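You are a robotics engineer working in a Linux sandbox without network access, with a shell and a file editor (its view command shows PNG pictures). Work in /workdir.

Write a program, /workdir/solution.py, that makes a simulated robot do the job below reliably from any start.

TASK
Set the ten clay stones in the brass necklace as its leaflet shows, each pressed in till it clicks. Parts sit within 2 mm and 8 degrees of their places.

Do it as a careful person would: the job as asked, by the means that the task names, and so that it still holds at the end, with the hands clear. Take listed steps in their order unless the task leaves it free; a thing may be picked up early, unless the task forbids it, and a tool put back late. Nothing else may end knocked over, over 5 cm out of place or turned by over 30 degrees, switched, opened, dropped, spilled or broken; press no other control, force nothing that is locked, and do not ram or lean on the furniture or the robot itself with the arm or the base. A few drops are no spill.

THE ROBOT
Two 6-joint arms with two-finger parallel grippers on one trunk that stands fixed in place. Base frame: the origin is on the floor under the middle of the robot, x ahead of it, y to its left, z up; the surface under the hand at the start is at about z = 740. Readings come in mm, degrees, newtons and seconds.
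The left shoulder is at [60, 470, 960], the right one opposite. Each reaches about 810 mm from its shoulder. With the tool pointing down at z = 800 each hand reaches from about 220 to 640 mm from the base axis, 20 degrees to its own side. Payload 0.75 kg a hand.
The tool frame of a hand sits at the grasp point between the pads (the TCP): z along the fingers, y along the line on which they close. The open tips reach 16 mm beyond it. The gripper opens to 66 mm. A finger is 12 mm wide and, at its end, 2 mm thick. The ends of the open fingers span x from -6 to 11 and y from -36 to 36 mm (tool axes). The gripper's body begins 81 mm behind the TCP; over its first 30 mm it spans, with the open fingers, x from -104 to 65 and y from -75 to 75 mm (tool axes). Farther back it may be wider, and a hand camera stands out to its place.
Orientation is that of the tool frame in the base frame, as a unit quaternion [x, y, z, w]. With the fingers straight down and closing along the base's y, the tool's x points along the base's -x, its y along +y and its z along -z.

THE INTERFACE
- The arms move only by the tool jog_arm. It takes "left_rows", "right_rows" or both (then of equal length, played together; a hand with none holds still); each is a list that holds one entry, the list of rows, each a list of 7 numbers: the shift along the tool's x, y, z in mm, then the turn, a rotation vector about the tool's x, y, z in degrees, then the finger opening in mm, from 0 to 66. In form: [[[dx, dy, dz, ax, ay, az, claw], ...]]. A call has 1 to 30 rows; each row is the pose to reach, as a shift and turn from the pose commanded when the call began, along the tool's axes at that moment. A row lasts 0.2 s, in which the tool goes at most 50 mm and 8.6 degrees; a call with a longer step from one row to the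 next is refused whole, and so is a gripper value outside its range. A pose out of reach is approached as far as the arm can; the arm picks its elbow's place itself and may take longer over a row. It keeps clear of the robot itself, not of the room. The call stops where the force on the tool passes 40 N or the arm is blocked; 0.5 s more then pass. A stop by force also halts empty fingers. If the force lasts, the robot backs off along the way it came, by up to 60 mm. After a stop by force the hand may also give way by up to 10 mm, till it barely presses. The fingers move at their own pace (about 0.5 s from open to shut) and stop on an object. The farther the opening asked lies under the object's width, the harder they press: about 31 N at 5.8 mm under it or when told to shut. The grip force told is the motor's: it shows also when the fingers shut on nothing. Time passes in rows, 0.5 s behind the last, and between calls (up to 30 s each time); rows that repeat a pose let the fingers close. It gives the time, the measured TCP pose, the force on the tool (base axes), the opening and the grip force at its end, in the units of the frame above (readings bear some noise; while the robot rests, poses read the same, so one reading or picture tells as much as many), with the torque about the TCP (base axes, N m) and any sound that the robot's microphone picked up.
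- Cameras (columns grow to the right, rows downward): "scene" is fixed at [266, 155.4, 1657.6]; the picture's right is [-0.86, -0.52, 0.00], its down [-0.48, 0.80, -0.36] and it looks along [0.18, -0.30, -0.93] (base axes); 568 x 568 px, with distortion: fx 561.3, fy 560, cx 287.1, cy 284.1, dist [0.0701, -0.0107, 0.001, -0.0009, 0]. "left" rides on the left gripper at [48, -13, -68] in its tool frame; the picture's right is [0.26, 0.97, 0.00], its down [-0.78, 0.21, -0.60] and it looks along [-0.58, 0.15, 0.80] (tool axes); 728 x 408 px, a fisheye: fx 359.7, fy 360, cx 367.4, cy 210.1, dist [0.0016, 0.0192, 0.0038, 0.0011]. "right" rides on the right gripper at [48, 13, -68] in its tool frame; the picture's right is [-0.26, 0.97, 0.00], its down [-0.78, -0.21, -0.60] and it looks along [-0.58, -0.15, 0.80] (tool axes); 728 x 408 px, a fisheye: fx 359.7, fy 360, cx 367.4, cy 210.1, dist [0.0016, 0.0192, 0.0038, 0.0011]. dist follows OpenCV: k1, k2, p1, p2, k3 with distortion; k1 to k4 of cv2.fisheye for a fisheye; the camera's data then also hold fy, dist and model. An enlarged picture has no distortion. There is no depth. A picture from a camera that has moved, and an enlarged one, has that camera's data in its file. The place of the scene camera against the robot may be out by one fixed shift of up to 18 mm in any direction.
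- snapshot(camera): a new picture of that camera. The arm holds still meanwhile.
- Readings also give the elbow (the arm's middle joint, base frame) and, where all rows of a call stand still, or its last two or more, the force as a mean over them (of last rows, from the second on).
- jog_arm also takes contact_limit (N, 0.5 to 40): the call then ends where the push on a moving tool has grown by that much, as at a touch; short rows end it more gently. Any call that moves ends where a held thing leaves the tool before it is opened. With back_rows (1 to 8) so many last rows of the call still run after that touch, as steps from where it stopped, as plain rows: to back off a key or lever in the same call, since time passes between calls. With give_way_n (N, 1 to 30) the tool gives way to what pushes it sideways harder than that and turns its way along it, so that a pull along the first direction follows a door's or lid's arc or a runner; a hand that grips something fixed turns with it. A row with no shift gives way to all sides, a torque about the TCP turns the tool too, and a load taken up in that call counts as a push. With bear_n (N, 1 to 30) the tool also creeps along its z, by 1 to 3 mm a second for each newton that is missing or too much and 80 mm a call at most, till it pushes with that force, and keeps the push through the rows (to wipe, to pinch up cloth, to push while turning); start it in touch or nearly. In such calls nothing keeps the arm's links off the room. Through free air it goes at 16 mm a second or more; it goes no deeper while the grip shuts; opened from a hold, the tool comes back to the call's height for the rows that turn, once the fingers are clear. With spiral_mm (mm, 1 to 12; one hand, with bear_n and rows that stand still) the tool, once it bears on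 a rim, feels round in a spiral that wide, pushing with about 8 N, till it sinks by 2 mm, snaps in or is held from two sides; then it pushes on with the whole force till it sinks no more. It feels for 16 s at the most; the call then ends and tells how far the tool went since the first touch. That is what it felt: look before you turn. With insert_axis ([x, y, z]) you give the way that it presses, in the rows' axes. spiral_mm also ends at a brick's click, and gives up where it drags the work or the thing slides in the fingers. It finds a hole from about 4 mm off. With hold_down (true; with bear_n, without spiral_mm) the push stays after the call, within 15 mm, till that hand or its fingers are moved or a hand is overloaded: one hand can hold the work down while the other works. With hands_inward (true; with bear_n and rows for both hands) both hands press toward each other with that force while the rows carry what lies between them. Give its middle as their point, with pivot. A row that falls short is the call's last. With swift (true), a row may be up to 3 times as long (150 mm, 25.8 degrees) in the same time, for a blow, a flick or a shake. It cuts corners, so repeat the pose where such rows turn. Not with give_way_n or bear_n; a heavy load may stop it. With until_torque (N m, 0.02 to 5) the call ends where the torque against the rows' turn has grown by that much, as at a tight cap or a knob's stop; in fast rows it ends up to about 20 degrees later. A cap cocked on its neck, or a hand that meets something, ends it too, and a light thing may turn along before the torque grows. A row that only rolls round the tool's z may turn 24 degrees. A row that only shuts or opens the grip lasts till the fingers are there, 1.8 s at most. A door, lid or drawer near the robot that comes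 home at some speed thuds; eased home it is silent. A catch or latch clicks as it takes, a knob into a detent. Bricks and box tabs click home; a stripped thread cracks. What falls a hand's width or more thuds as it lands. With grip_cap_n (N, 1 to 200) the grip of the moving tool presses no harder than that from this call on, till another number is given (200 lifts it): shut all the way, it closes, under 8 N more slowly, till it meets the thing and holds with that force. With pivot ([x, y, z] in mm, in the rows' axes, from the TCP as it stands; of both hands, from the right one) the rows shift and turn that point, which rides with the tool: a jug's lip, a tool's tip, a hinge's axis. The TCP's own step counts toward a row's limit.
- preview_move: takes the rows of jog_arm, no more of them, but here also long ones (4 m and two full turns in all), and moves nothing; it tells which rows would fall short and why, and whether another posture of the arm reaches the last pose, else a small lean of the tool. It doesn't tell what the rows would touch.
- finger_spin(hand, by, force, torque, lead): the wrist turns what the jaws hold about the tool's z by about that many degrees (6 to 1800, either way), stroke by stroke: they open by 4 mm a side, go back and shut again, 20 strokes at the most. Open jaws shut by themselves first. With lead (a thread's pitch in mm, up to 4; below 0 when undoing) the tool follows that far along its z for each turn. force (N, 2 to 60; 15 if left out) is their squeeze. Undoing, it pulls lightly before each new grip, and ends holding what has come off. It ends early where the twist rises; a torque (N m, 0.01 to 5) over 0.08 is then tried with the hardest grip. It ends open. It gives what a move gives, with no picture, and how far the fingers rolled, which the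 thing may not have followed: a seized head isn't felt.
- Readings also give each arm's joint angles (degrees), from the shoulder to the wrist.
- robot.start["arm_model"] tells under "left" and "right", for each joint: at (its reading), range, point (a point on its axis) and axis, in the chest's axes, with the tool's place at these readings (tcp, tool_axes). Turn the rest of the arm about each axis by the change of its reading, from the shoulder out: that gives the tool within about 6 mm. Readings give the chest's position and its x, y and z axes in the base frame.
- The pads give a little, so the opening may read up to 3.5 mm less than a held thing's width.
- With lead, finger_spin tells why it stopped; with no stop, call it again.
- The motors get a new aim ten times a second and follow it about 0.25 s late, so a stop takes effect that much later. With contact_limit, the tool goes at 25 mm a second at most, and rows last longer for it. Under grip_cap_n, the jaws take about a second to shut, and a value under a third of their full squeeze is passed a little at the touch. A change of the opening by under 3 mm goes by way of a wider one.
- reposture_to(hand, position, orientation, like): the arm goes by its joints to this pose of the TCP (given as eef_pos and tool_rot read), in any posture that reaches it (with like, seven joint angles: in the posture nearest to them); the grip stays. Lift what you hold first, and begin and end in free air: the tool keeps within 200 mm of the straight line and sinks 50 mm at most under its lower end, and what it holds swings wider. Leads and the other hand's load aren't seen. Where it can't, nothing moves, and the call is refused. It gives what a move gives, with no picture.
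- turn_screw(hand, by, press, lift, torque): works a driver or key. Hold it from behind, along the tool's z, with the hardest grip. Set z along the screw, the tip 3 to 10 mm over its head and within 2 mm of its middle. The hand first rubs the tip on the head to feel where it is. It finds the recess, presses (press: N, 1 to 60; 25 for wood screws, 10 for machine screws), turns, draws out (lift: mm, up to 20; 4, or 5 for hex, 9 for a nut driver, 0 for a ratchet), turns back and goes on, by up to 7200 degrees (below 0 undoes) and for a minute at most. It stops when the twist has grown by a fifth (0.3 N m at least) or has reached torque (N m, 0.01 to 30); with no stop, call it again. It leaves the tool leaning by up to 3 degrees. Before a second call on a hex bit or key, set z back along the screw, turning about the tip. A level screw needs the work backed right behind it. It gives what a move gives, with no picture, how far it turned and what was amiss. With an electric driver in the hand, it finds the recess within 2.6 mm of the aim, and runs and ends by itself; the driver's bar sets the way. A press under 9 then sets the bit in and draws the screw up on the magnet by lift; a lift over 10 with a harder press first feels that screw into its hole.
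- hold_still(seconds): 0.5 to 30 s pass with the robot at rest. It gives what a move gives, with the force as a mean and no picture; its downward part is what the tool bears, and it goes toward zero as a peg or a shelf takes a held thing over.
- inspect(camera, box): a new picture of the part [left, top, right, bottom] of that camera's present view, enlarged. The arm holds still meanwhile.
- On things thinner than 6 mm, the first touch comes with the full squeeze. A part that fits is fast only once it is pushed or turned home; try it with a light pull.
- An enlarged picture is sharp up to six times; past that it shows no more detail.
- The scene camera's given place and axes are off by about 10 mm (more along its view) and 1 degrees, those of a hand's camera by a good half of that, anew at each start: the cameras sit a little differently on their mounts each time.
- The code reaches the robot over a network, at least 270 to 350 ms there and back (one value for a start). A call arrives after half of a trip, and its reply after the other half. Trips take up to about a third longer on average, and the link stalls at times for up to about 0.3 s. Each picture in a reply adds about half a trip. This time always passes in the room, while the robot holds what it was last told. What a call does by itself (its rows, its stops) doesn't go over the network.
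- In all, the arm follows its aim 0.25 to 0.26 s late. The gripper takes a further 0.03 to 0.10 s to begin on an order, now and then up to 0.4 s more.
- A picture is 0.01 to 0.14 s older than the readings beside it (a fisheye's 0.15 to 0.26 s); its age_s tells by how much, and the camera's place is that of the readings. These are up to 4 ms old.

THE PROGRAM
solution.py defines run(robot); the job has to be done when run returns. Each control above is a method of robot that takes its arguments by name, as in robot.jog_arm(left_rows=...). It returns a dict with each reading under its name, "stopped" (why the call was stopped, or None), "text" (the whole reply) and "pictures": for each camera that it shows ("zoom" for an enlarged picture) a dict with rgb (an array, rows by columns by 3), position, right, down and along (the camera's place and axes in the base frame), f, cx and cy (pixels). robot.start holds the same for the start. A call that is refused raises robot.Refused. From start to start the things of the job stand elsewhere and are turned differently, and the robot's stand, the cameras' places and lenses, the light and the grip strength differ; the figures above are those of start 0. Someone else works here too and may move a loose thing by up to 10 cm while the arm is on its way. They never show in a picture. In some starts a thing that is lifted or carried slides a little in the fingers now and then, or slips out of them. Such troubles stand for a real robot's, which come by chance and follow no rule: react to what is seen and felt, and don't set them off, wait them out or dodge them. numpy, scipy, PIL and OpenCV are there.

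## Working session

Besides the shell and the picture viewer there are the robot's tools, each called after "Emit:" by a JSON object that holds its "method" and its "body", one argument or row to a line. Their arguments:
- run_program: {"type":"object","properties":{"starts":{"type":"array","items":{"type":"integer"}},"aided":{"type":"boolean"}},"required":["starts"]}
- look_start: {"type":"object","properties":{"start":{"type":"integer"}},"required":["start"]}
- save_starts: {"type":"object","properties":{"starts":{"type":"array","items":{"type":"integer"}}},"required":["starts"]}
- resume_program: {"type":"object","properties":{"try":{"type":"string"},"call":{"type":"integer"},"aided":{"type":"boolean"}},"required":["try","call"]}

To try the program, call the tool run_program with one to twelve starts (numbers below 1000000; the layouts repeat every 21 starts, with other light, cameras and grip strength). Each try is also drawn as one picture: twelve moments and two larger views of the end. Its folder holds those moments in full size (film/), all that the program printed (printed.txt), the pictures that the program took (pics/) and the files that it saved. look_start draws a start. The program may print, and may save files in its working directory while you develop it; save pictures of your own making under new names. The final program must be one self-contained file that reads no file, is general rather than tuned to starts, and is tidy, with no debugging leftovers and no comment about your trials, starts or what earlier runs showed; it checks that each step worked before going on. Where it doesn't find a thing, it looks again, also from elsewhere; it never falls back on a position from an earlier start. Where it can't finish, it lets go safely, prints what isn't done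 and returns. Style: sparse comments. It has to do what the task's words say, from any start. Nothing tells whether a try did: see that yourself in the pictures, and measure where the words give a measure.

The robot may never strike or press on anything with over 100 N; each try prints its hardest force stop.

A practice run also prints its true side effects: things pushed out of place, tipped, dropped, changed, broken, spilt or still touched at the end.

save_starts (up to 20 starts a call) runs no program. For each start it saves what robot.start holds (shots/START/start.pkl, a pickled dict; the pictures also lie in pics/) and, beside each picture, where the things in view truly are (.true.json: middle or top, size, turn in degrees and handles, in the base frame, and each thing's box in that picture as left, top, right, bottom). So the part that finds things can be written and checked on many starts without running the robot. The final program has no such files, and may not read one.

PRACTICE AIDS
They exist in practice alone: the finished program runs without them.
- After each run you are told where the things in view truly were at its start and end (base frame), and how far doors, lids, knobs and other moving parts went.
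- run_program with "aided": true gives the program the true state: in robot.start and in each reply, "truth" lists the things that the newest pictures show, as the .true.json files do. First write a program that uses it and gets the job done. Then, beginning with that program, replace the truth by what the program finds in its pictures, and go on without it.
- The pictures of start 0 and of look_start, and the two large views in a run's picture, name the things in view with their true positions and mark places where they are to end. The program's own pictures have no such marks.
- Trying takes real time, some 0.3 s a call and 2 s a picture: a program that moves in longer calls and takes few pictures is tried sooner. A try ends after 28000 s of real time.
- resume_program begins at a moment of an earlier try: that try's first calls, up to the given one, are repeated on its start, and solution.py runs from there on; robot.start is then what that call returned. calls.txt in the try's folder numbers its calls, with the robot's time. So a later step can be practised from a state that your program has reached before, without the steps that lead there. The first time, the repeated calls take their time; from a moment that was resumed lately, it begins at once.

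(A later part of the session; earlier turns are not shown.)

```bash
cd /workdir && ls && cat build.sh && wc -l parts/* && cat parts/10_geometry* parts/20_parts*
```

```text
__pycache__
build.sh
dev
mont.py
parts
parts_v0
pics
runs
shots
solution.py
start0
v
#!/bin/bash
# build.sh [extra files...]; with no extra files the dev lines are stripped
cd /workdir
if [ $# -eq 0 ]; then cat parts/*.py | grep -v '#dev$' > solution.py; else cat parts/*.py "$@" > solution.py; fi
(cat parts/*.py; echo 'def note(*a): pass'; echo 'def say(*a): pass') > dev/lib.py; python3 -m py_compile solution.py
   85 parts/10_geometry.py
  111 parts/20_parts.py
  306 parts/30_vision.py
  232 parts/40_arm.py
   90 parts/50_necklace.py
  105 parts/60_plan.py
  146 parts/70_bench.py
  359 parts/80_job.py
 1434 total
"""Sets the ten clay stones in the brass necklace, in the leaflet's order. Units: mm, degrees, N."""
import re

import cv2
import numpy as np
from scipy.optimize import linear_sum_assignment
from scipy.spatial.transform import Rotation

inv, norm = np.linalg.inv, np.linalg.norm
TABLE, PAD = 740.0, 750.0
RIM, LIP, CUP_FLOOR = 5.0, 3.7, 1.6


class Trouble(Exception):
    """A step did not work out."""


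class Lost(Trouble):
    """A stone is nowhere to be seen."""


def frame(shift=(0, 0, 0), turn=(0, 0, 0)):
    pose = np.eye(4)
    pose[:3, :3] = cv2.Rodrigues(np.radians(np.asarray(turn, float)))[0]
    pose[:3, 3] = shift
    return pose


def screw(six):
    return frame(six[:3], six[3:])


def unscrew(pose):
    return np.r_[pose[:3, 3], Rotation.from_matrix(pose[:3, :3]).as_rotvec(degrees=True)]


def level(x, y, z, yaw=0.0):
    return frame((x, y, z), (0, 0, yaw))


def raised(pose, height):
    return frame((0, 0, height)) @ pose


def yaw_of(pose):
    return np.degrees(np.arctan2(pose[1, 0] - pose[0, 1], pose[0, 0] + pose[1, 1]))


def tilt_of(pose):
    return np.degrees(np.arccos(np.clip(pose[2, 2], -1, 1)))


def wrap(angle, period=360.0):
    return (angle + period / 2) % period - period / 2


def apply(pose, points):
    return np.asarray(points) @ pose[:3, :3].T + pose[:3, 3]


def unit(vectors):
    return vectors / (norm(vectors, axis=-1, keepdims=True) + 1e-12)


def spread(*sigmas):
    return np.diag(np.square(np.array(sigmas, float)))


def compass(count):
    angles = (np.arange(count) + 0.5) * 2 * np.pi / count
    return np.c_[np.cos(angles), np.sin(angles)]


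def lift(flat, z):
    return np.c_[flat, np.full(len(flat), z)]


def resample(loop, values, count):
    """Picks values at even steps along a closed line."""
    loop, values = np.vstack([loop, loop[:1]]), np.vstack([values, values[:1]])
    run = np.r_[0, np.cumsum(norm(np.diff(loop, axis=0), axis=1))]
    steps = (np.arange(count) + 0.5) / count * run[-1]
    return np.column_stack([np.interp(steps, run, column) for column in values.T])


class Kind:
    """A kind of stone. Its frame lies in its underside, with x along a petal, the long axis or the tip."""

    # Inset from the outline and height, up the stone's side.
    PROFILE = ((0.0, 0.9), (0.0, 7.8), (0.09, 8.45), (0.35, 9.07), (0.77, 9.6), (1.32, 10.0), (1.95, 10.27), (2.64, 10.36))

    def __init__(self, name, outline, period, grips, colour=None, tints=(), petal=None):
        self.name, self.period, self.colour = name, period, colour
        self.grips = np.array(grips)
        self.tints = np.array(tints, 'f4')
        self.normals = compass(360)
        self.outline = outline(self.normals)
        self.radius = norm(self.outline, axis=1).max()
        self.area = cv2.contourArea(self.outline.astype('f4'))
        self.middle = np.array([cv2.moments(self.outline.astype('f4'))['m10'] / self.area, 0, 0])
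        self.body = np.vstack([lift((self.outline - inset * self.normals)[::3], z) for inset, z in self.PROFILE])
        self.petal_length = petal[0] if petal else 0
        if petal:
            self.petals = self.flower(*petal)
            self.body = np.vstack([self.body, self.petals[0]])

    def flower(self, length, *half_widths):
        shares = np.array([0.3, 0.45, 0.6, 0.75, 0.88, 0.96, 1.0])
        half = np.c_[shares * length, np.r_[half_widths, 0], 11.85 - 0.58 * shares ** 2]
        line = np.vstack([half, half[-2::-1] * (1, -1, 1)])
        along = np.tile(np.diff(line, axis=0), (2, 1))
        points = np.tile(line[:-1], (2, 1)) + along * np.repeat((0.25, 0.75), len(line) - 1)[:, None]
        return [np.vstack([apply(level(0, 0, 0, turn), each) for turn in range(0, 360, self.period)])
                for each in (points, points + 0.01 * along, points + 0.01 * np.cross((0, 0, 1), along))]

    def rim(self, gap):
        """Points and outward normals of the outline, moved out by gap."""
        edge = self.outline + gap * self.normals
        count = int(cv2.arcLength(edge.astype('f4'), True) / 1.3)
        both = resample(edge, np.c_[edge, self.normals], count)
        return both[:, :2], both[:, 2:]

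    def shows(self, rgb):
        """Where a picture has this kind's colour. Yellow clay differs from brass by its hue alone."""
        red, green, blue = np.moveaxis(rgb, -1, 0)
        light = red + green + blue
        alike = (norm(rgb / (light[..., None] + 1) - self.colour, axis=-1) < 0.1) & (light > 60)
        return alike & (abs(green - blue - 0.835 * (red - blue)) < 0.075 * (red - blue)) if self is YELLOW else alike

    def width(self, angle):
        """Width between the fingers for a hand turned by this angle against the stone."""
        return np.ptp(self.outline @ np.array([-np.sin(np.radians(angle)), np.cos(np.radians(angle))]), axis=0)


def disc(radius):
    return lambda n: radius * n


def square(half, corner):
    return lambda n: np.sign(n) * (half - corner) + corner * n


def oval(*half):
    return lambda n: n * np.square(half) / norm(n * half, axis=1, keepdims=True)


def teardrop(radius, reach, tip):
    return lambda n: np.where(tip + reach * n[:, :1] > radius, tip * n + (reach, 0), radius * n)


TURNS = range(0, 360, 9)
LARGE = Kind('large daisy', disc(17.0), 45, TURNS, petal=(12.5, 1.32, 1.76, 2.02, 1.98, 1.64, 0.96))
SMALL = Kind('small daisy', disc(12.5), 72, TURNS, petal=(9.25, 1.55, 2.11, 2.38, 2.38, 1.99, 1.17))
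PINK = Kind('pink square', square(9.5, 4.15), 90, (0, 90, 180, 270), (0.47, 0.19, 0.34),
            [(0.7, -1.0, 0.3), (0.3, -1.15, 0.85)])
TEAL = Kind('teal oval', oval(11.5, 8.0), 180, (0, 180), (0.16, 0.43, 0.41), [(-1.0, 0.5, 0.5), (-1.0, 0.15, 0.85)])
YELLOW = Kind('yellow round', disc(7.5), 9, TURNS, (0.49, 0.42, 0.09), [(0.7, 0.3, -1.0), (-1.6, 2.3, -0.9)])
PURPLE = Kind('purple teardrop', teardrop(11.5, 15.95, 3.15), 360, (0, 9, 18, 162, 171, 180, 189, 198, 342, 351),
              (0.28, 0.22, 0.51), [(0.0, -0.9, 1.0)])
KINDS = LARGE, SMALL, PINK, TEAL, YELLOW, PURPLE
TABLE_COLOUR = np.array([106, 125, 109], 'f4')

# The settings in the leaflet's order. The necklace's x points from the pendant to the ring's gap.
SETTINGS = ((LARGE, -43.5, 0.0),
            (SMALL, -30.37, 35.86), (SMALL, -30.37, -35.86),
            (PINK, -8.72, 61.27), (PINK, -8.72, -61.27),
            (TEAL, 20.65, 72.42), (TEAL, 20.65, -72.42),
            (YELLOW, 47.78, 73.56), (YELLOW, 47.78, -73.56),
            (PURPLE, -88.28, 0.0))
RIM_WIDTH, FOOT, WIRE, STONE_HEIGHT = 2.42, 0.4, 1.55, 10.4
PAD_HALF = np.array([122.5, 110.0])
RING = lift(62.35 * compass(160)[7:-7] + (40.0, 0), 1.7)
CUPS = [(lift(kind.rim(RIM_WIDTH)[0] + (x, y), RIM), lift(kind.rim(RIM_WIDTH)[1], 0)) for kind, x, y in SETTINGS]

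# Corners of the finger on the tool's +y side, with y counted from its inner face.
FINGER_TIP = np.array([(-1.25, -0.07, 15.95), (8.55, 0.02, 16.05), (8.55, 1.89, 16.05), (-1.25, 1.89, 15.95)])
FINGER_WAIST = np.array([(-12.1, 2.95, -14.1), (14.55, 0.0, -13.9), (14.55, 15.06, -13.9), (-12.1, 15.06, -14.1)])


def fingers(corners, opening):
    return [(corners + (0, opening / 2, 0)) * (1, side, 1) for side in (1, -1)]


def off_pad(pad, place):
    """How far a place lies outside the pad."""
    return (abs(apply(inv(pad), place)[:2]) - PAD_HALF).max()


def settings_for(kind):
    return [index for index, (each, _, _) in enumerate(SETTINGS) if each is kind]


def seat(index, turn=0.0):
    return level(*SETTINGS[index][1:], CUP_FLOOR, turn)
```

```bash
cd /workdir && cat parts/30_vision*
```

```text
def picture_pose(picture):
    u, _, vt = np.linalg.svd(np.c_[picture['right'], picture['down'], picture['along']])
    pose = frame(picture['position'])
    pose[:3, :3] = u @ vt
    return pose


class View:
    """An enlarged, undistorted picture of a hand's camera."""

    def __init__(self, picture, arm):
        self.arm, self.opening = arm, arm.width
        self.rgb = cv2.GaussianBlur(picture['rgb'] * arm.gain, (0, 0), 0.7)
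        self.focal, self.centre = picture['f'], np.array([picture['cx'], picture['cy']])
        self.joints = arm.ik(picture_pose(picture) @ inv(arm.given_mount))
        self.clear = np.zeros(self.rgb.shape[:2], 'u1')
        self.clear[4:-4, 4:-4] = 1
        self.open = self.clear.copy()
        if arm.mount is not None:
            corners = np.vstack([FINGER_TIP, FINGER_TIP + 2.1 * (FINGER_WAIST - FINGER_TIP)])
            for finger in fingers(corners, self.opening):
                self.cover(self.clear, apply(inv(arm.mount), finger), 0.6)

    @property
    def camera(self):
        return self.arm.true_pose(self.joints) @ self.arm.mount

    def project(self, points):
        return points[..., :2] / np.maximum(points[..., 2:], 1.0) * self.focal + self.centre

    def cover(self, mask, points, margin):
        """Clears the mask where a convex body (camera frame) hides the view."""
        hull = cv2.convexHull(np.clip(self.project(points), -9000, 9000).round().astype('i4'))
        cv2.fillConvexPoly(mask, hull, 0)
        cv2.polylines(mask, [hull], True, 0, int(2 * margin * self.focal / 100) + 3)

    def sample(self, image, pixels, mode=cv2.INTER_LINEAR):
        pixels = np.clip(pixels, -9000, 9000).astype('f4')
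        return cv2.remap(image, pixels[..., 0], pixels[..., 1], mode)

    def brass(self, limit):
        """How brassy each pixel is. A low limit makes shaded and shining brass look alike."""
        return limit * np.tanh(1.9 * (np.sqrt(self.rgb[..., 0] + 10) - np.sqrt(self.rgb[..., 2] + 10)) / limit)


class Edges:
    """Edges of a model in one view. They run from bright inside to dark outside in the given image.

    shape(pose) gives the model's edge points and, for each, a point ahead on the edge and a point outside it.
    Points between the heights in wall tell nothing about the model's height.
    """

    def __init__(self, view, image, mask, shape, faintest, wall=(0, 0)):
        self.view, self.image, self.mask = view, image, mask
        self.shape, self.faintest, self.wall = shape, faintest, wall

    def find(self, pose, reach):
        view = self.view
        points, ahead, outside = self.shape(pose)
        at = view.project(apply(pose, points))
        along = unit(view.project(apply(pose, ahead)) - at)
        across = along[:, ::-1] * (1, -1)
        across *= np.sign(((view.project(apply(pose, outside)) - at) * across).sum(1))[:, None]
        step = max(0.5, reach / 30)
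        offsets = np.arange(-reach - 2 * step, reach + 2.1 * step, step)
        lines = at[:, None] + offsets[:, None] * across[:, None]
        profile = sum(view.sample(self.image, lines + k * along[:, None]) for k in (-1.5, 0, 1.5)) / 3
        clear = view.sample(self.mask, lines, cv2.INTER_NEAREST) > 0
        slope = (profile[:, :-2] - profile[:, 2:]) / (2 * step)
        left, mid, right = slope[:, :-2], slope[:, 1:-1], slope[:, 2:]
        offsets = offsets[2:-2]
        peaks = mid * ((mid >= left) & (mid >= right) & clear[:, :-4] & clear[:, 4:])
        best = np.arange(len(at)), np.argmax(peaks * np.exp(-0.5 * (offsets / reach) ** 2), axis=1)
        bend = np.minimum(left[best] - 2 * mid[best] + right[best], -1e-9)
        offset = offsets[best[1]] + step * np.clip(0.5 * (left[best] - right[best]) / bend, -1, 1)
        visible = clear[:, clear.shape[1] // 2]
        found = visible & (peaks[best] > self.faintest)
        return points[found], (at + offset[:, None] * across)[found], across[found], visible.sum()


class Fit:
    """The pose of a model in the camera frame that best explains its edges, near a guess of known covariance."""

    def __init__(self, edges, guess, covariance, reaches):
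        self.pose, prior = guess, inv(covariance)
        for reach in reaches:
            found = [each.find(self.pose, reach) for each in edges]
            scale = max(reach / 4, 0.6)
            for _ in range(4):
                parts = [self.linearise(each, *f[:3]) for each, f in zip(edges, found)]
                miss, slopes = np.concatenate([p[0] for p in parts]), np.vstack([p[1] for p in parts])
                weights = 1 / (1 + (miss / scale) ** 2) / (1.5 * scale) ** 2
                information = prior + slopes.T @ (slopes * weights[:, None])
                pull = slopes.T @ (weights * miss) - prior @ unscrew(inv(guess) @ self.pose)
                self.pose = self.pose @ screw(np.linalg.solve(information, pull))
        self.covariance = inv(information)
        self.change = unscrew(inv(guess) @ self.pose)
        self.matched = int((abs(miss) < reaches[-1] / 2).sum())
        self.share = self.matched / max(sum(f[3] for f in found), 1)

    def linearise(self, edges, points, pixels, across):
        view, seen = edges.view, apply(self.pose, points)
        miss = ((pixels - view.project(seen)) * across).sum(1)
        slope = np.c_[across, -(across * seen[:, :2]).sum(1) / seen[:, 2]] * view.focal / seen[:, 2:]
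        slope = slope @ self.pose[:3, :3]
        slope[(points[:, 2] > edges.wall[0]) & (points[:, 2] < edges.wall[1]), 2] = 0
        return miss, np.c_[slope, np.radians(np.cross(points, slope))]


def finger_edges(view):
    lines = ((FINGER_WAIST[0], FINGER_TIP[0], 30, (0, -1, 0)), (FINGER_TIP[0], FINGER_TIP[1], 12, (0, -1, 0)),
             (FINGER_TIP[2], FINGER_WAIST[2], 30, (1, 0, 0)))
    points = np.vstack([np.linspace(a, b, n + 4)[2:-2] for a, b, n, _ in lines])
    ahead = points + np.vstack([np.tile(0.01 * (b - a), (n, 1)) for a, b, n, _ in lines])
    outside = points + np.vstack([np.tile(out, (n, 1)) for _, _, n, out in lines])
    shape = [np.vstack(fingers(each, view.opening)) for each in (points, ahead, outside)]
    return Edges(view, -np.sqrt(view.rgb[..., 1] + 10), view.open, lambda pose: shape, 0.3)


def brass_edges(view, pose, mask, limit):
    """The outline of the cups and the ring against the pad."""
    eye, bare = inv(pose)[:3, 3], mask.copy()
    for cup, _ in CUPS:
        view.cover(bare, apply(pose, np.vstack([cup, cup * (1, 1, 0)])), 0)
    tangents = np.gradient(RING, axis=0)
    sides = unit(np.cross(tangents, RING - eye))
    for piece in np.array_split(np.hstack([RING + WIRE * sides, RING - WIRE * sides]), len(RING) // 5):
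        view.cover(bare, apply(pose, piece.reshape(-1, 3)), 0)
    cups, normals = (np.vstack(each) for each in zip(*CUPS))
    cups[((eye - cups) * normals).sum(1) > 0, 2] = FOOT
    points = np.vstack([cups, RING + WIRE * sides, RING - WIRE * sides])
    along = np.vstack([np.cross((0, 0, 1), normals), tangents, tangents])
    outward = np.vstack([normals, sides, -sides])
    beside = view.project(apply(pose, points + (1.2 + 3 * pose[2, 3] / view.focal) * outward))
    keep = view.sample(bare, beside[None], cv2.INTER_NEAREST)[0] > 0
    shape = [each[keep] for each in (points, points + 0.1 * along, points + 0.1 * outward)]
    return Edges(view, view.brass(limit), mask, lambda _: shape, 0.3)


def above_lip(kind, pose):
    """The part of a stone's body that no cup hides, for its pose against the necklace."""
    body = kind.body.copy()
    if any(each is kind and norm(pose[:2, 3] - (x, y)) < 5 for each, x, y in SETTINGS):
        body[:, 2] += np.maximum(LIP - apply(pose, body)[:, 2], 0)
    return body


def stone_edges(view, kind, mask, necklace=None):
    """Petals or outline of a stone. With the necklace's pose given, the stone is seen against pad and brass."""
    def outline(pose):
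        body = kind.body if necklace is None else above_lip(kind, inv(necklace) @ pose)
        pixels = view.project(apply(pose, body))
        hull = cv2.convexHull(pixels.astype('f4'), returnPoints=False)[:, 0]
        line = resample(pixels[hull], body[hull], 960)
        return line[::8], line[1::8], line[::8] + 0.02 * (line[::8] - (0, 0, 6))
    if kind.petal_length:
        return Edges(view, np.sqrt(view.rgb[..., 2] + 10), mask, lambda pose: kind.petals, 0.3)
    return Edges(view, view.rgb @ kind.tints[0 if necklace is None else -1], mask, outline, 2.5, (1.0, 7.0))


def landmark_edges(view, kind, mask, necklace, place):
    """The edges of a stone that is set at a place of the necklace, as part of the necklace."""
    edges = stone_edges(view, kind, mask, necklace)
    shape = [apply(place, each)[::3 if kind.petal_length else 2] for each in edges.shape(necklace @ place)]
    return Edges(view, edges.image, mask, lambda _: shape, edges.faintest)


def fit_stone(view, kind, guesses, covariance, reach, necklace=None, mask=None, share=0.7):
    """The best fit of a stone from guesses in the camera frame, each right within reach. None if there is none."""
    edges = stone_edges(view, kind, view.clear if mask is None else mask, necklace)
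    scale = view.focal / guesses[0][2, 3]
    reaches = np.maximum(np.geomspace(reach, 0.45, 4) * scale, 2)
    fit = max((Fit([edges], guess, covariance, reaches) for guess in guesses), key=lambda each: each.matched)
    note('stonefit', kind.name, fit.pose, fit.matched, fit.share, guesses[:1], necklace)  #dev
    return fit if fit.matched >= 30 and fit.share > share else None


def tipped(poses, angle):
    """The poses of a stone, upright and tipped about its middle to six sides."""
    tilts = [frame((0, 0, 5), tilt) @ frame((0, 0, -5)) for tilt in lift(np.vstack([(0, 0), angle * compass(6)]), 0)]
    return [pose @ tilt for tilt in tilts for pose in poses]


def better(plain, other):
    """The plain fit, unless the other explains clearly more."""
    return other if other and (not plain or other.matched > 1.1 * plain.matched) else plain


def on_floor(camera, pose, pad):
    """Draws a fitted stone nearer where it would lie under the table or the pad. A glossy rim makes it look too far."""
    place = (camera @ pose)[:3, 3]
    sunk = (PAD if off_pad(pad, place) < -3 else TABLE) - 0.6 - place[2]
    return frame(pose[:3, 3] * max(sunk, 0) / (place[2] - camera[2, 3])) @ pose


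def ground_points(centre, half, step, z):
    steps = np.arange(-half, half + step / 2, step)
    x, y = np.meshgrid(centre[0] + steps, centre[1] + steps, indexing='ij')
    return np.dstack([x, y, np.full_like(x, z)])


def search_necklace(view, guess, filled, turns, scales):
    """Coarse pose of the necklace in the camera frame, within 200 mm of the guess."""
    step, half = 1.5, 150
    red, green, blue = cv2.split(view.rgb)
    brass = ((red > 1.35 * blue + 6) & (red > green)).astype('f4') - 0.3
    pixels = view.project(apply(guess, ground_points((0, 0), 330, step, RIM - 1)))
    ground = view.sample(brass * view.clear, pixels)
    best = -np.inf, None
    for turn in turns:
        for scale in scales:
            def drawn(points):
                return (apply(level(0, 0, 0, turn), points)[:, 1::-1] * scale / step + half / step).round().astype('i4')
            template = np.zeros((int(2 * half / step) + 1,) * 2, 'f4')
            cv2.polylines(template, [drawn(RING)], False, 1, 2)
            for index, (kind, x, y) in enumerate(SETTINGS):
                cup = drawn(lift(kind.outline[::6] + RIM_WIDTH * kind.normals[::6] + (x, y), 0))
                if index in filled:
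                    cv2.polylines(template, [cup], True, 0.6, 2)
                else:
                    cv2.fillPoly(template, [cup], 1)
            _, score, _, (column, row) = cv2.minMaxLoc(cv2.matchTemplate(ground, template, cv2.TM_CCORR))
            if score > best[0]:
                pose = guess @ level(row * step + half - 330, column * step + half - 330, 0, turn)
                pose[:3, 3] /= scale
                best = score, pose
    return best[1]


class Ground:
    """A view laid flat on a level plane, at one pixel to the millimetre."""

    def __init__(self, view, centre, half, z):
        self.view, self.points = view, ground_points(centre, half, 1.0, z)
        seen = apply(inv(view.camera), self.points)
        pixels = view.project(seen)
        self.clear = (view.sample(view.clear, pixels, cv2.INTER_NEAREST) > 0) & (norm(seen, axis=2) < 430)
        blur = max(0.4 * view.focal / max(np.median(norm(seen, axis=2)), 120) - 0.7, 0.01)
        self.rgb = view.sample(cv2.GaussianBlur(view.rgb, (0, 0), blur), pixels)
        self.light = self.rgb.sum(2)
        colour = self.rgb / (self.light[..., None] + 1)
        green = colour @ np.array([-1, 2, -1], 'f4')
        self.table = self.clear & (cv2.blur(green, (3, 3)) > 0.055) & (colour[..., 2] > 0.25) & (self.light > 90)

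    def blobs(self, kind):
        """Places and turns at which a coloured stone may lie."""
        mask = cv2.morphologyEx((self.clear & kind.shows(self.rgb)).astype('u1'), cv2.MORPH_OPEN, np.ones((3, 3), 'u1'))
        _, _, stats, middles = cv2.connectedComponentsWithStats(mask)
        for area, (column, row) in zip(stats[1:, cv2.CC_STAT_AREA], middles[1:].round().astype(int)):
            if 0.55 < area / kind.area < 3.5:
                yield row, column, range(0, kind.period, 30)

    def flowers(self, kind):
        """Places and turns at which a daisy may lie, from the rhythm of its petals."""
        count, half = 360 // kind.period, int(kind.petal_length)
        x, y = np.mgrid[-half:half + 1, -half:half + 1]
        ring = (abs(np.hypot(x, y) / kind.petal_length - 0.68) < 0.22).astype('f4')
        ring /= ring.sum()
        wave = ring * np.exp(1j * count * np.arctan2(y, x))
        wave -= ring * wave.sum()
        real, imaginary, mean = (cv2.filter2D(self.light, -1, k.astype('f4')) for k in (wave.real, wave.imag, ring))
        contrast = np.sqrt(np.maximum(cv2.filter2D(self.light ** 2, -1, ring) - mean ** 2, 0))
        score = (np.hypot(real, imaginary) / (contrast + 0.1 * mean + 5) * self.clear).astype('f4')
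        for row, column in np.argwhere((score > 0.3) & (score == cv2.dilate(score, np.ones((15, 15), 'u1')))):
            yield row, column, [np.degrees(np.arctan2(imaginary[row, column], real[row, column])) / count]

    def on_paper(self, row, column, kind):
        around = (np.array([row, column]) + (kind.radius + 9) * compass(24)).round().astype(int)
        around = tuple(np.clip(around, 0, len(self.light) - 1).T)
        paper = self.clear & ~self.table & (self.light > 200)
        return paper[around].sum() > 0.5 * self.clear[around].sum()

    def has_colour(self, kind, pose):
        pixels = self.view.project(apply(pose, lift(0.6 * kind.outline[::12], STONE_HEIGHT)))[None]
        clear = self.view.sample(self.view.clear, pixels, cv2.INTER_NEAREST) > 0
        return kind.shows(self.view.sample(self.view.rgb, pixels))[clear].sum() > 0.55 * clear.sum()

    def stones(self, kind, pad, necklace):
        """True poses of the stones of a kind in this view. On the pad or at its edge they may lie tipped."""
        view, camera, found = self.view, self.view.camera, []
        top, reach, share = (11, 1.5, 0.7) if kind.petal_length else (5, 3, 0.55)
        for row, column, turns in self.flowers(kind) if kind.petal_length else self.blobs(kind):
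            if self.on_paper(row, column, kind):
                continue

            def place(z):
                ray = self.points[row, column] - camera[:3, 3]
                return camera[:3, 3] + ray * (z + top - camera[2, 3]) / ray[2] - (0, 0, top)

            def guesses(z):
                return [inv(camera) @ level(*place(z), turn) @ frame(-kind.middle) for turn in turns]
            outside = off_pad(pad, place(PAD))
            behind = inv(camera) @ necklace if outside < 0 else None
            in_cup = any(norm((necklace @ seat(index))[:2, 3] - place(PAD + 3)[:2]) < 8 for index in range(len(SETTINGS)))
            floor = TABLE if outside > 0 else PAD + 3 * in_cup
            fit = fit_stone(view, kind, guesses(floor), spread(3, 3, 1.2, 0.3, 0.3, 15), reach, behind, share=share)
            if fit and not (-7 < fit.change[2] < 4.5 and norm(fit.change[3:5]) < 3):
                fit = None
            if outside < kind.radius + 3:
                other = fit_stone(view, kind, tipped(guesses(PAD + 3), 20), spread(3, 3, 3, 7, 7, 15), reach, behind, share=0.78)
                fit = better(fit, other) if other and abs(other.change[2]) < 11 else fit
            if fit and (fit.matched > 0.55 * len(kind.petals[0]) if kind.petal_length else self.has_colour(kind, fit.pose)):
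                found.append(camera @ on_floor(camera, fit.pose, pad))
        return found
```

```bash
cd /workdir && cat parts/40_arm* parts/50_necklace*
```

```text
def turned(axis, degrees):
    """Rotation matrices about y (axis 1) or z (axis 2), for any array of angles."""
    cos, sin = np.cos(np.radians(degrees)), np.sin(np.radians(degrees))
    a, b = (axis + 1) % 3, (axis + 2) % 3
    matrix = np.zeros(np.shape(degrees) + (3, 3))
    matrix[..., axis, axis] = 1
    matrix[..., a, a], matrix[..., b, b], matrix[..., a, b], matrix[..., b, a] = cos, cos, -sin, sin
    return matrix


def tool_pose(position, yaw, pitch=0.0):
    """Fingers down; the camera looks toward yaw, and a pitch below zero leans the tips that way."""
    axes = turned(2, yaw) @ turned(1, 180.0 + np.asarray(pitch))
    pose = np.zeros(axes.shape[:-2] + (4, 4))
    pose[..., :3, :3], pose[..., :3, 3], pose[..., 3, 3] = axes, position, 1
    return pose


HAND_BODY = np.array([(x, side * y, z) for side in (1, -1) for x, y, z in
                      ((-113, 25, -115), (-103, 25, -92), (-80, 25, -135), (25, 75, -81), (-25, 75, -81), (65, 20, -72))])
TRUNK_X, TRUNK_TOP, LEAFLET_LEAN = 195.0, 875.0, 0.52
WIDE, MIDDLE, NARROW = (160, 0, 568, 408), (200, 0, 528, 328), (225, 30, 505, 310)


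def body_points(pose):
    return np.einsum('...ij,kj->...ki', pose[..., :3, :3], HAND_BODY) + pose[..., None, :3, 3]


def forward_reach(pose):
    """How far ahead the foot of the leaning leaflet must be for the hand to stay off it."""
    body = body_points(pose)
    aside = abs(body[..., 1] - pose[..., None, 1, 3])
    return (body[..., 0] - LEAFLET_LEAN * (body[..., 2] - TABLE) + 0.23 * aside).max(-1)


def trunk_overlap(pose):
    body = body_points(pose)
    return np.clip(np.minimum(TRUNK_X - body[..., 0], TRUNK_TOP - body[..., 2]).max(-1), 0, None)


class Arm:
    """One arm: its kinematics, the errors of its readings and the slack that friction leaves in its joints."""

    # Offsets of the six joints, then a shift and turn of the base, then of the tool.
    ERRORS = (0.5, 0.5, 0.5, 3, 3, 3, 8, 8, 5, 0.4, 0.4, 0.4, 1.5, 1, 1.5, 0.2, 0.3, 0.2)
    SLACK = np.array([(-0.13, -2.2, -0.4, -0.16, -0.16, -0.16), (0.13, 0.0, 0.4, 0.16, 0.16, 0.16)])
    STIFFNESS = np.array([3.3, 4.0, 3.9, 0.3, 2.5, 0.3])  # N m per degree
    WORK_CENTRE = frame((450, -50, PAD))

    def __init__(self, robot, side, clicks):
        self.robot, self.side, self.sign, self.clicks = robot, side, 1 if side == 'left' else -1, clicks
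        model = robot.start['arm_model'][side]
        points = np.array(model['point'])
        upper = points[3] - points[1]
        self.shoulder = points[1] + robot.start['chest position']
        self.upper, self.fore, self.hand = norm(upper), norm(points[5] - points[3]), norm(model['tcp'] - points[5])
        outward = np.cross(model['axis'][1], (0, 0, 1))
        self.bend = np.degrees(np.arctan2(upper @ outward, upper[2])) - model['at'][1]
        self.take(robot.start)
        self.given_mount = inv(self.fk(self.joints)) @ picture_pose(robot.start['pictures'][side])
        self.mount, self.gain, self.errors = None, np.ones(3, 'f4'), np.zeros(len(self.ERRORS))
        self.aim, self.opening = self.joints.copy(), 66.0
        self.slack, self.heading, self.moved = self.SLACK.copy(), np.ones(6, int), np.zeros(6)
        self.fence = 510.0

    def take(self, reply):
        pose = frame(reply[self.side + '_eef_pos'])
        pose[:3, :3] = Rotation.from_quat(reply[self.side + '_tool_rot']).as_matrix()
        self.joints, self.width = self.ik(pose), reply[self.side + '_gripper_width']
        self.clicks += re.findall('snap|pop', reply.get('heard') or '')
        self.reply = reply  #dev
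        if reply.get('heard') or reply['stopped']: say('   !!', reply.get('heard'), reply['stopped'], reply['text'][:400] if reply['stopped'] else '')  #dev

    def fk(self, q):
        waist = turned(2, q[0])
        forearm = waist @ turned(1, q[1] + q[2])
        pose = np.eye(4)
        pose[:3, :3] = forearm @ turned(2, q[3]) @ turned(1, q[4]) @ turned(2, q[5])
        pose[:3, 3] = (self.shoulder + self.upper * (waist @ turned(1, q[1] + self.bend))[:, 2]
                       + self.fore * forearm[:, 2] + self.hand * pose[:3, 2])
        return pose

    def wrist(self, pose):
        return pose[..., :3, 3] - self.hand * pose[..., :3, 2] - self.shoulder

    def ik(self, pose):
        """Elbow-up joint angles, for one pose or an array of them."""
        wrist = self.wrist(pose)
        reach = np.clip(norm(wrist, axis=-1), 100, self.upper + self.fore - 2)
        slope = np.degrees(np.arctan2(norm(wrist[..., :2], axis=-1), wrist[..., 2]))
        waist = np.degrees(np.arctan2(wrist[..., 1], wrist[..., 0]))
        upper, fore = (np.degrees(np.arccos((a * a + reach ** 2 - b * b) / (2 * a * reach)))
                       for a, b in ((self.upper, self.fore), (self.fore, self.upper)))
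        hand = np.swapaxes(turned(2, waist) @ turned(1, slope + fore), -1, -2) @ pose[..., :3, :3]
        angles = (np.arctan2(hand[..., 1, 2], hand[..., 0, 2]), np.arccos(np.clip(hand[..., 2, 2], -1, 1)),
                  np.arctan2(hand[..., 2, 1], -hand[..., 2, 0]))
        return np.stack([waist, slope - upper - self.bend, upper + fore + self.bend, *np.degrees(angles)], axis=-1)

    def true_pose(self, q, errors=None):
        errors = self.errors if errors is None else errors
        base = self.WORK_CENTRE @ screw(errors[6:12]) @ inv(self.WORK_CENTRE)
        return base @ self.fk(q + errors[:6]) @ screw(errors[12:])

    def joints_for(self, pose):
        base = self.WORK_CENTRE @ screw(self.errors[6:12]) @ inv(self.WORK_CENTRE)
        return self.ik(inv(base) @ pose @ inv(screw(self.errors[12:]))) - self.errors[:6]

    @property
    def pose(self):
        return self.true_pose(self.joints)

    def jacobian(self, point):
        """Shift of a point of the tool and turn of the tool, per degree of each joint."""
        here = self.pose @ frame(point)
        moved = [self.true_pose(self.joints + 0.01 * each) @ frame(point) for each in np.eye(6)]
        return np.array([np.r_[(m - here)[:3, 3], unscrew(m @ inv(here))[3:]] for m in moved]).T / 0.01

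    def play(self, aims, holds=1):
        """Commands the joint angles one after the other."""
        steps, last = [], self.aim
        for aim in aims:
            leap = unscrew(inv(self.fk(last)) @ self.fk(aim))
            count = int(max(norm(leap[:3]) / 42, norm(leap[3:]) / 7.8)) + 1
            steps += list(np.linspace(last, aim, count + 1)[1:])
            last = aim
        steps += [last] * holds
        for first in range(0, len(steps), 21):
            back, batch = inv(self.fk(self.aim)), steps[first:first + 21]
            rows = [unscrew(back @ self.fk(q)).tolist() + [self.opening] for q in batch]
            reply = self.robot.jog_arm(**{self.side + '_rows': [rows]})
            self.take(reply)
            if reply['stopped']:
                self.aim, self.moved = self.joints.copy(), np.zeros(6)
                raise Trouble(f'the {self.side} arm was stopped ({reply["stopped"]})')
            self.aim = batch[-1]

    def follow(self, path, free=True):
        """Goes through the joint angles, leading each joint by the slack for the way it turns."""
        self.learn_slack()
        start, last, aims = self.joints, self.joints.copy(), []
        aim = self.aim
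        for q in path:
            moves = abs(q - last) > 0.025
            self.heading = np.where(moves, q > last, self.heading)
            last = np.where(moves, q, last)
            aim = np.where(moves, q + self.slack[self.heading, range(6)], aim)
            aims.append(aim)
        self.play(aims)
        self.moved = free * (abs(np.array(path) - start).max(0) > 0.025)
        note('follow', self.side, start, np.array(path), self.aim, self.joints, self.heading, self.slack, free)  #dev

    def learn_slack(self):
        """Corrects the slack by how far the joints that last moved freely came to rest from their aims."""
        lag = self.moved * (self.aim - self.joints - self.slack[self.heading, range(6)])
        edge = self.slack[self.heading, range(6)] + 0.7 * lag
        usual = np.ptp(self.SLACK, axis=0)
        width = np.clip(np.ptp(self.slack, axis=0) + 0.25 * lag * (2 * self.heading - 1), 0.6 * usual, 1.8 * usual)
        self.slack = np.array([edge - self.heading * width, edge + (1 - self.heading) * width])
        self.moved = np.zeros(6)

    def nudge(self, goal, point, free=True):
        """A small, exact move of a point of the tool, by as few of the heavy joints as will do."""
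        miss = np.r_[apply(goal, point) - apply(self.pose, point), unscrew(goal @ inv(self.pose))[3:]]
        weights = np.array([1, 1, 0.7, 0.6, 0.6, 0.5])
        slopes, miss = self.jacobian(point) * weights[:, None], miss * weights
        choices = []
        for heavy in np.ndindex(2, 2, 2):
            used = slopes * np.r_[heavy, 1, 1, 1]
            step = np.linalg.solve(used.T @ used + 0.01 * np.eye(6), used.T @ miss)
            cost = norm(used @ step - miss) ** 2 + np.dot(heavy, (0.5, 0.2 if step[1] > 0 else 6, 0.6))
            choices.append((cost, step))
        self.follow([self.joints + min(choices, key=lambda choice: choice[0])[1]], free)

    def lean(self, force, point):
        """Leads the joints so that a point of the tool presses straight down by so much more."""
        self.learn_slack()
        self.play([self.aim - np.degrees(self.jacobian(point)[2]) / 1000 * force / self.STIFFNESS], holds=2)

    def line(self, start, pose, pace):
        """Joint angles for a straight move of the tips that keeps the hand off the leaflet and the trunk."""
        end, first = self.joints_for(pose), self.true_pose(start)
        count = int(max(norm((pose - first)[:3, 3]) / pace, abs(end - start).max() / 5)) + 1
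        fences = [max(self.fence, forward_reach(each)) for each in (first, pose)]
        path = []
        for share in np.arange(1, count) / count:
            share = (share + (1 - np.cos(np.pi * share)) / 2) / 2
            between = self.true_pose(start + share * (end - start))
            between[:3, 3] = (first + share * (pose - first))[:3, 3]
            between[0, 3] -= max(forward_reach(between) - np.interp(share, (0, 1), fences), 0)
            between[[0, 2], 3] += trunk_overlap(between)
            path.append(self.joints_for(between))
        return path + [end]

    def move(self, *poses, pace=28):
        path = [self.joints]
        for pose in poses:
            path += self.line(path[-1], pose, pace)
        self.follow(path[1:])

    def travel(self, pose, height=PAD + 55):
        """Goes up to the given height, across, and down to the pose."""
        here = self.pose
        height = max(height, pose[2, 3] + 14)
        up = [raised(here, height - here[2, 3])] if here[2, 3] < height - 8 else []
        self.move(*up, raised(pose, height - pose[2, 3]), pose)

    def grip(self, opening):
        self.opening = float(opening)
        self.play([])

    def look(self, box=WIDE):
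        view = View(self.robot.inspect(camera=self.side, box=list(box))['pictures']['zoom'], self)
        self.joints = view.joints
        note('look', self.side, self.joints, self.errors, self.mount, self.gain, self.width, self.aim)  #dev
        return view

    def find_mount(self):
        """Finds the camera's true place on the hand from the outline of the fingers."""
        edges = []
        for opening in (24, 62):
            self.grip(opening)
            edges.append(finger_edges(self.look()))
        tries = [Fit(edges, inv(frame(shift) @ self.given_mount), spread(6, 6, 6, 0.7, 0.7, 0.7), (50, 35, 22, 14, 8, 4, 2, 2))
                 for shift in ((4, 0, 0), (-4, 0, 0), (12, 0, 0), (4, 8, 0), (4, -8, 0), (4, 0, 8), (4, 0, -8))]
        best = max(tries, key=lambda fit: fit.matched)
        if best.share < 0.6:
            return False
        self.mount = inv(best.pose)
        self.gain *= TABLE_COLOUR / np.median(edges[-1].view.rgb[:220, 120:600], axis=(0, 1))
        return True


class Necklace:
    """Tracks the necklace's place together with the errors of both arms, in one Kalman filter."""

    VIEW_NOISE = spread(0.4, 0.4, 0.4, 0.08, 0.08, 0.08)

    def __init__(self, arms):
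        self.arms, self.filled, self.found = arms, {}, False
        self.place = np.r_[Arm.WORK_CENTRE[:2, 3], 0.0]
        self.covariance = spread(100, 100, 10, *Arm.ERRORS * len(arms))

    @property
    def pose(self):
        return level(*self.place[:2], PAD, self.place[2])

    def loosen(self, shift, turn):
        self.covariance[:3, :3] += spread(shift, shift, turn)

    def columns(self, arm):
        first = 3 + len(Arm.ERRORS) * self.arms.index(arm)
        return np.r_[0:3, first:first + len(Arm.ERRORS)]

    def predict(self, view):
        """The necklace's pose in the camera frame, its slopes over the filter's state, and its covariance."""
        arm = view.arm

        def seen(state):
            camera = arm.true_pose(view.joints, state[3:-6]) @ screw(state[-6:]) @ arm.mount
            return inv(camera) @ level(*state[:2], PAD, state[2])
        state = np.r_[self.place, arm.errors, np.zeros(6)]
        pose = seen(state)
        slopes = np.array([unscrew(inv(pose) @ seen(state + 0.01 * each)) for each in np.eye(len(state))]).T / 0.01
        wide = np.zeros((6, len(self.covariance)))
        wide[:, self.columns(arm)] = slopes[:, :-6]
        return pose, wide, wide @ self.covariance @ wide.T + slopes[:, -6:] @ self.VIEW_NOISE @ slopes[:, -6:].T

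    def mask(self, view, pose, index):
        """The part of the view that is not hidden by the set stones in front of a setting."""
        mask = view.clear.copy()
        for other, place in self.filled.items():
            if other != index and norm((pose @ place)[:3, 3]) < norm((pose @ seat(index))[:3, 3]):
                view.cover(mask, apply(pose @ place, SETTINGS[other][0].body), 0.4)
        return mask

    def edges(self, view, pose, mask, limit):
        """The edges of the stones already set, nearest first, and of the brass that they leave in view."""
        edges, mask = [], mask.copy()
        for index in sorted(self.filled, key=lambda each: norm((pose @ seat(each))[:3, 3])):
            kind, place = SETTINGS[index][0], self.filled[index]
            edges.append(landmark_edges(view, kind, mask.copy(), pose, place))
            view.cover(mask, apply(pose @ place, above_lip(kind, place)), 0.4)
        return edges + [brass_edges(view, pose, mask, limit)]

    def measure(self, view, hidden=None, search=False):
        """Fits the necklace in the view, but for what a body at the hidden points covers. None where it doesn't fit."""
        pose, _, covariance = self.predict(view)
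        covariance = covariance + spread(1.5, 1.5, 0.3, 0.1, 0.1, 0.7)
        mask = view.clear.copy()
        if hidden is not None:
            view.cover(mask, hidden, 0.6)
        if search:
            pose = search_necklace(view, pose, self.filled, range(-40, 41, 4), (0.88, 0.94, 1.0, 1.06, 1.12))
            covariance = covariance + spread(3, 3, 3, 0.1, 0.1, 3)
            pose = Fit(self.edges(view, pose, mask, 5), pose, covariance, (20, 14, 9, 5)).pose
        edges, fits = self.edges(view, pose, mask, 5), []
        for shifts in ([(0, 0)], 3 * compass(6), 6 * compass(10)):
            fits += [Fit(edges, pose @ level(x, y, 0), covariance, (14, 9, 5, 3)) for x, y in shifts]
            rough = max(fits, key=lambda each: each.matched)
            if rough.share > 0.65:
                break
        fit = Fit(self.edges(view, rough.pose, mask, 25), rough.pose, covariance, (4, 3, 3))
        fit.change = unscrew(inv(pose) @ fit.pose)  #dev
        note('neckfit', fit.pose, fit.matched, fit.share, fit.change, dict(self.filled), hidden, rough.share, len(fits))  #dev
        self.found = fit.matched > (120 if search else 35) and max(rough.share, fit.share) > 0.55
        return fit if self.found else None

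    def learn(self, view, fit):
        """Updates the filter with a fit, relinearising where the step is large."""
        step = np.zeros(len(self.covariance))
        for _ in range(4):
            pose, slopes, covariance = self.predict(view)
            gain = self.covariance @ slopes.T @ inv(covariance + fit.covariance)
            change = gain @ (unscrew(inv(pose) @ fit.pose) + slopes @ step) - step
            step += change
            self.place += change[:3]
            for arm in self.arms:
                arm.errors += change[self.columns(arm)[3:]]
        self.covariance -= gain @ slopes @ self.covariance
        self.covariance = (self.covariance + self.covariance.T) / 2
```

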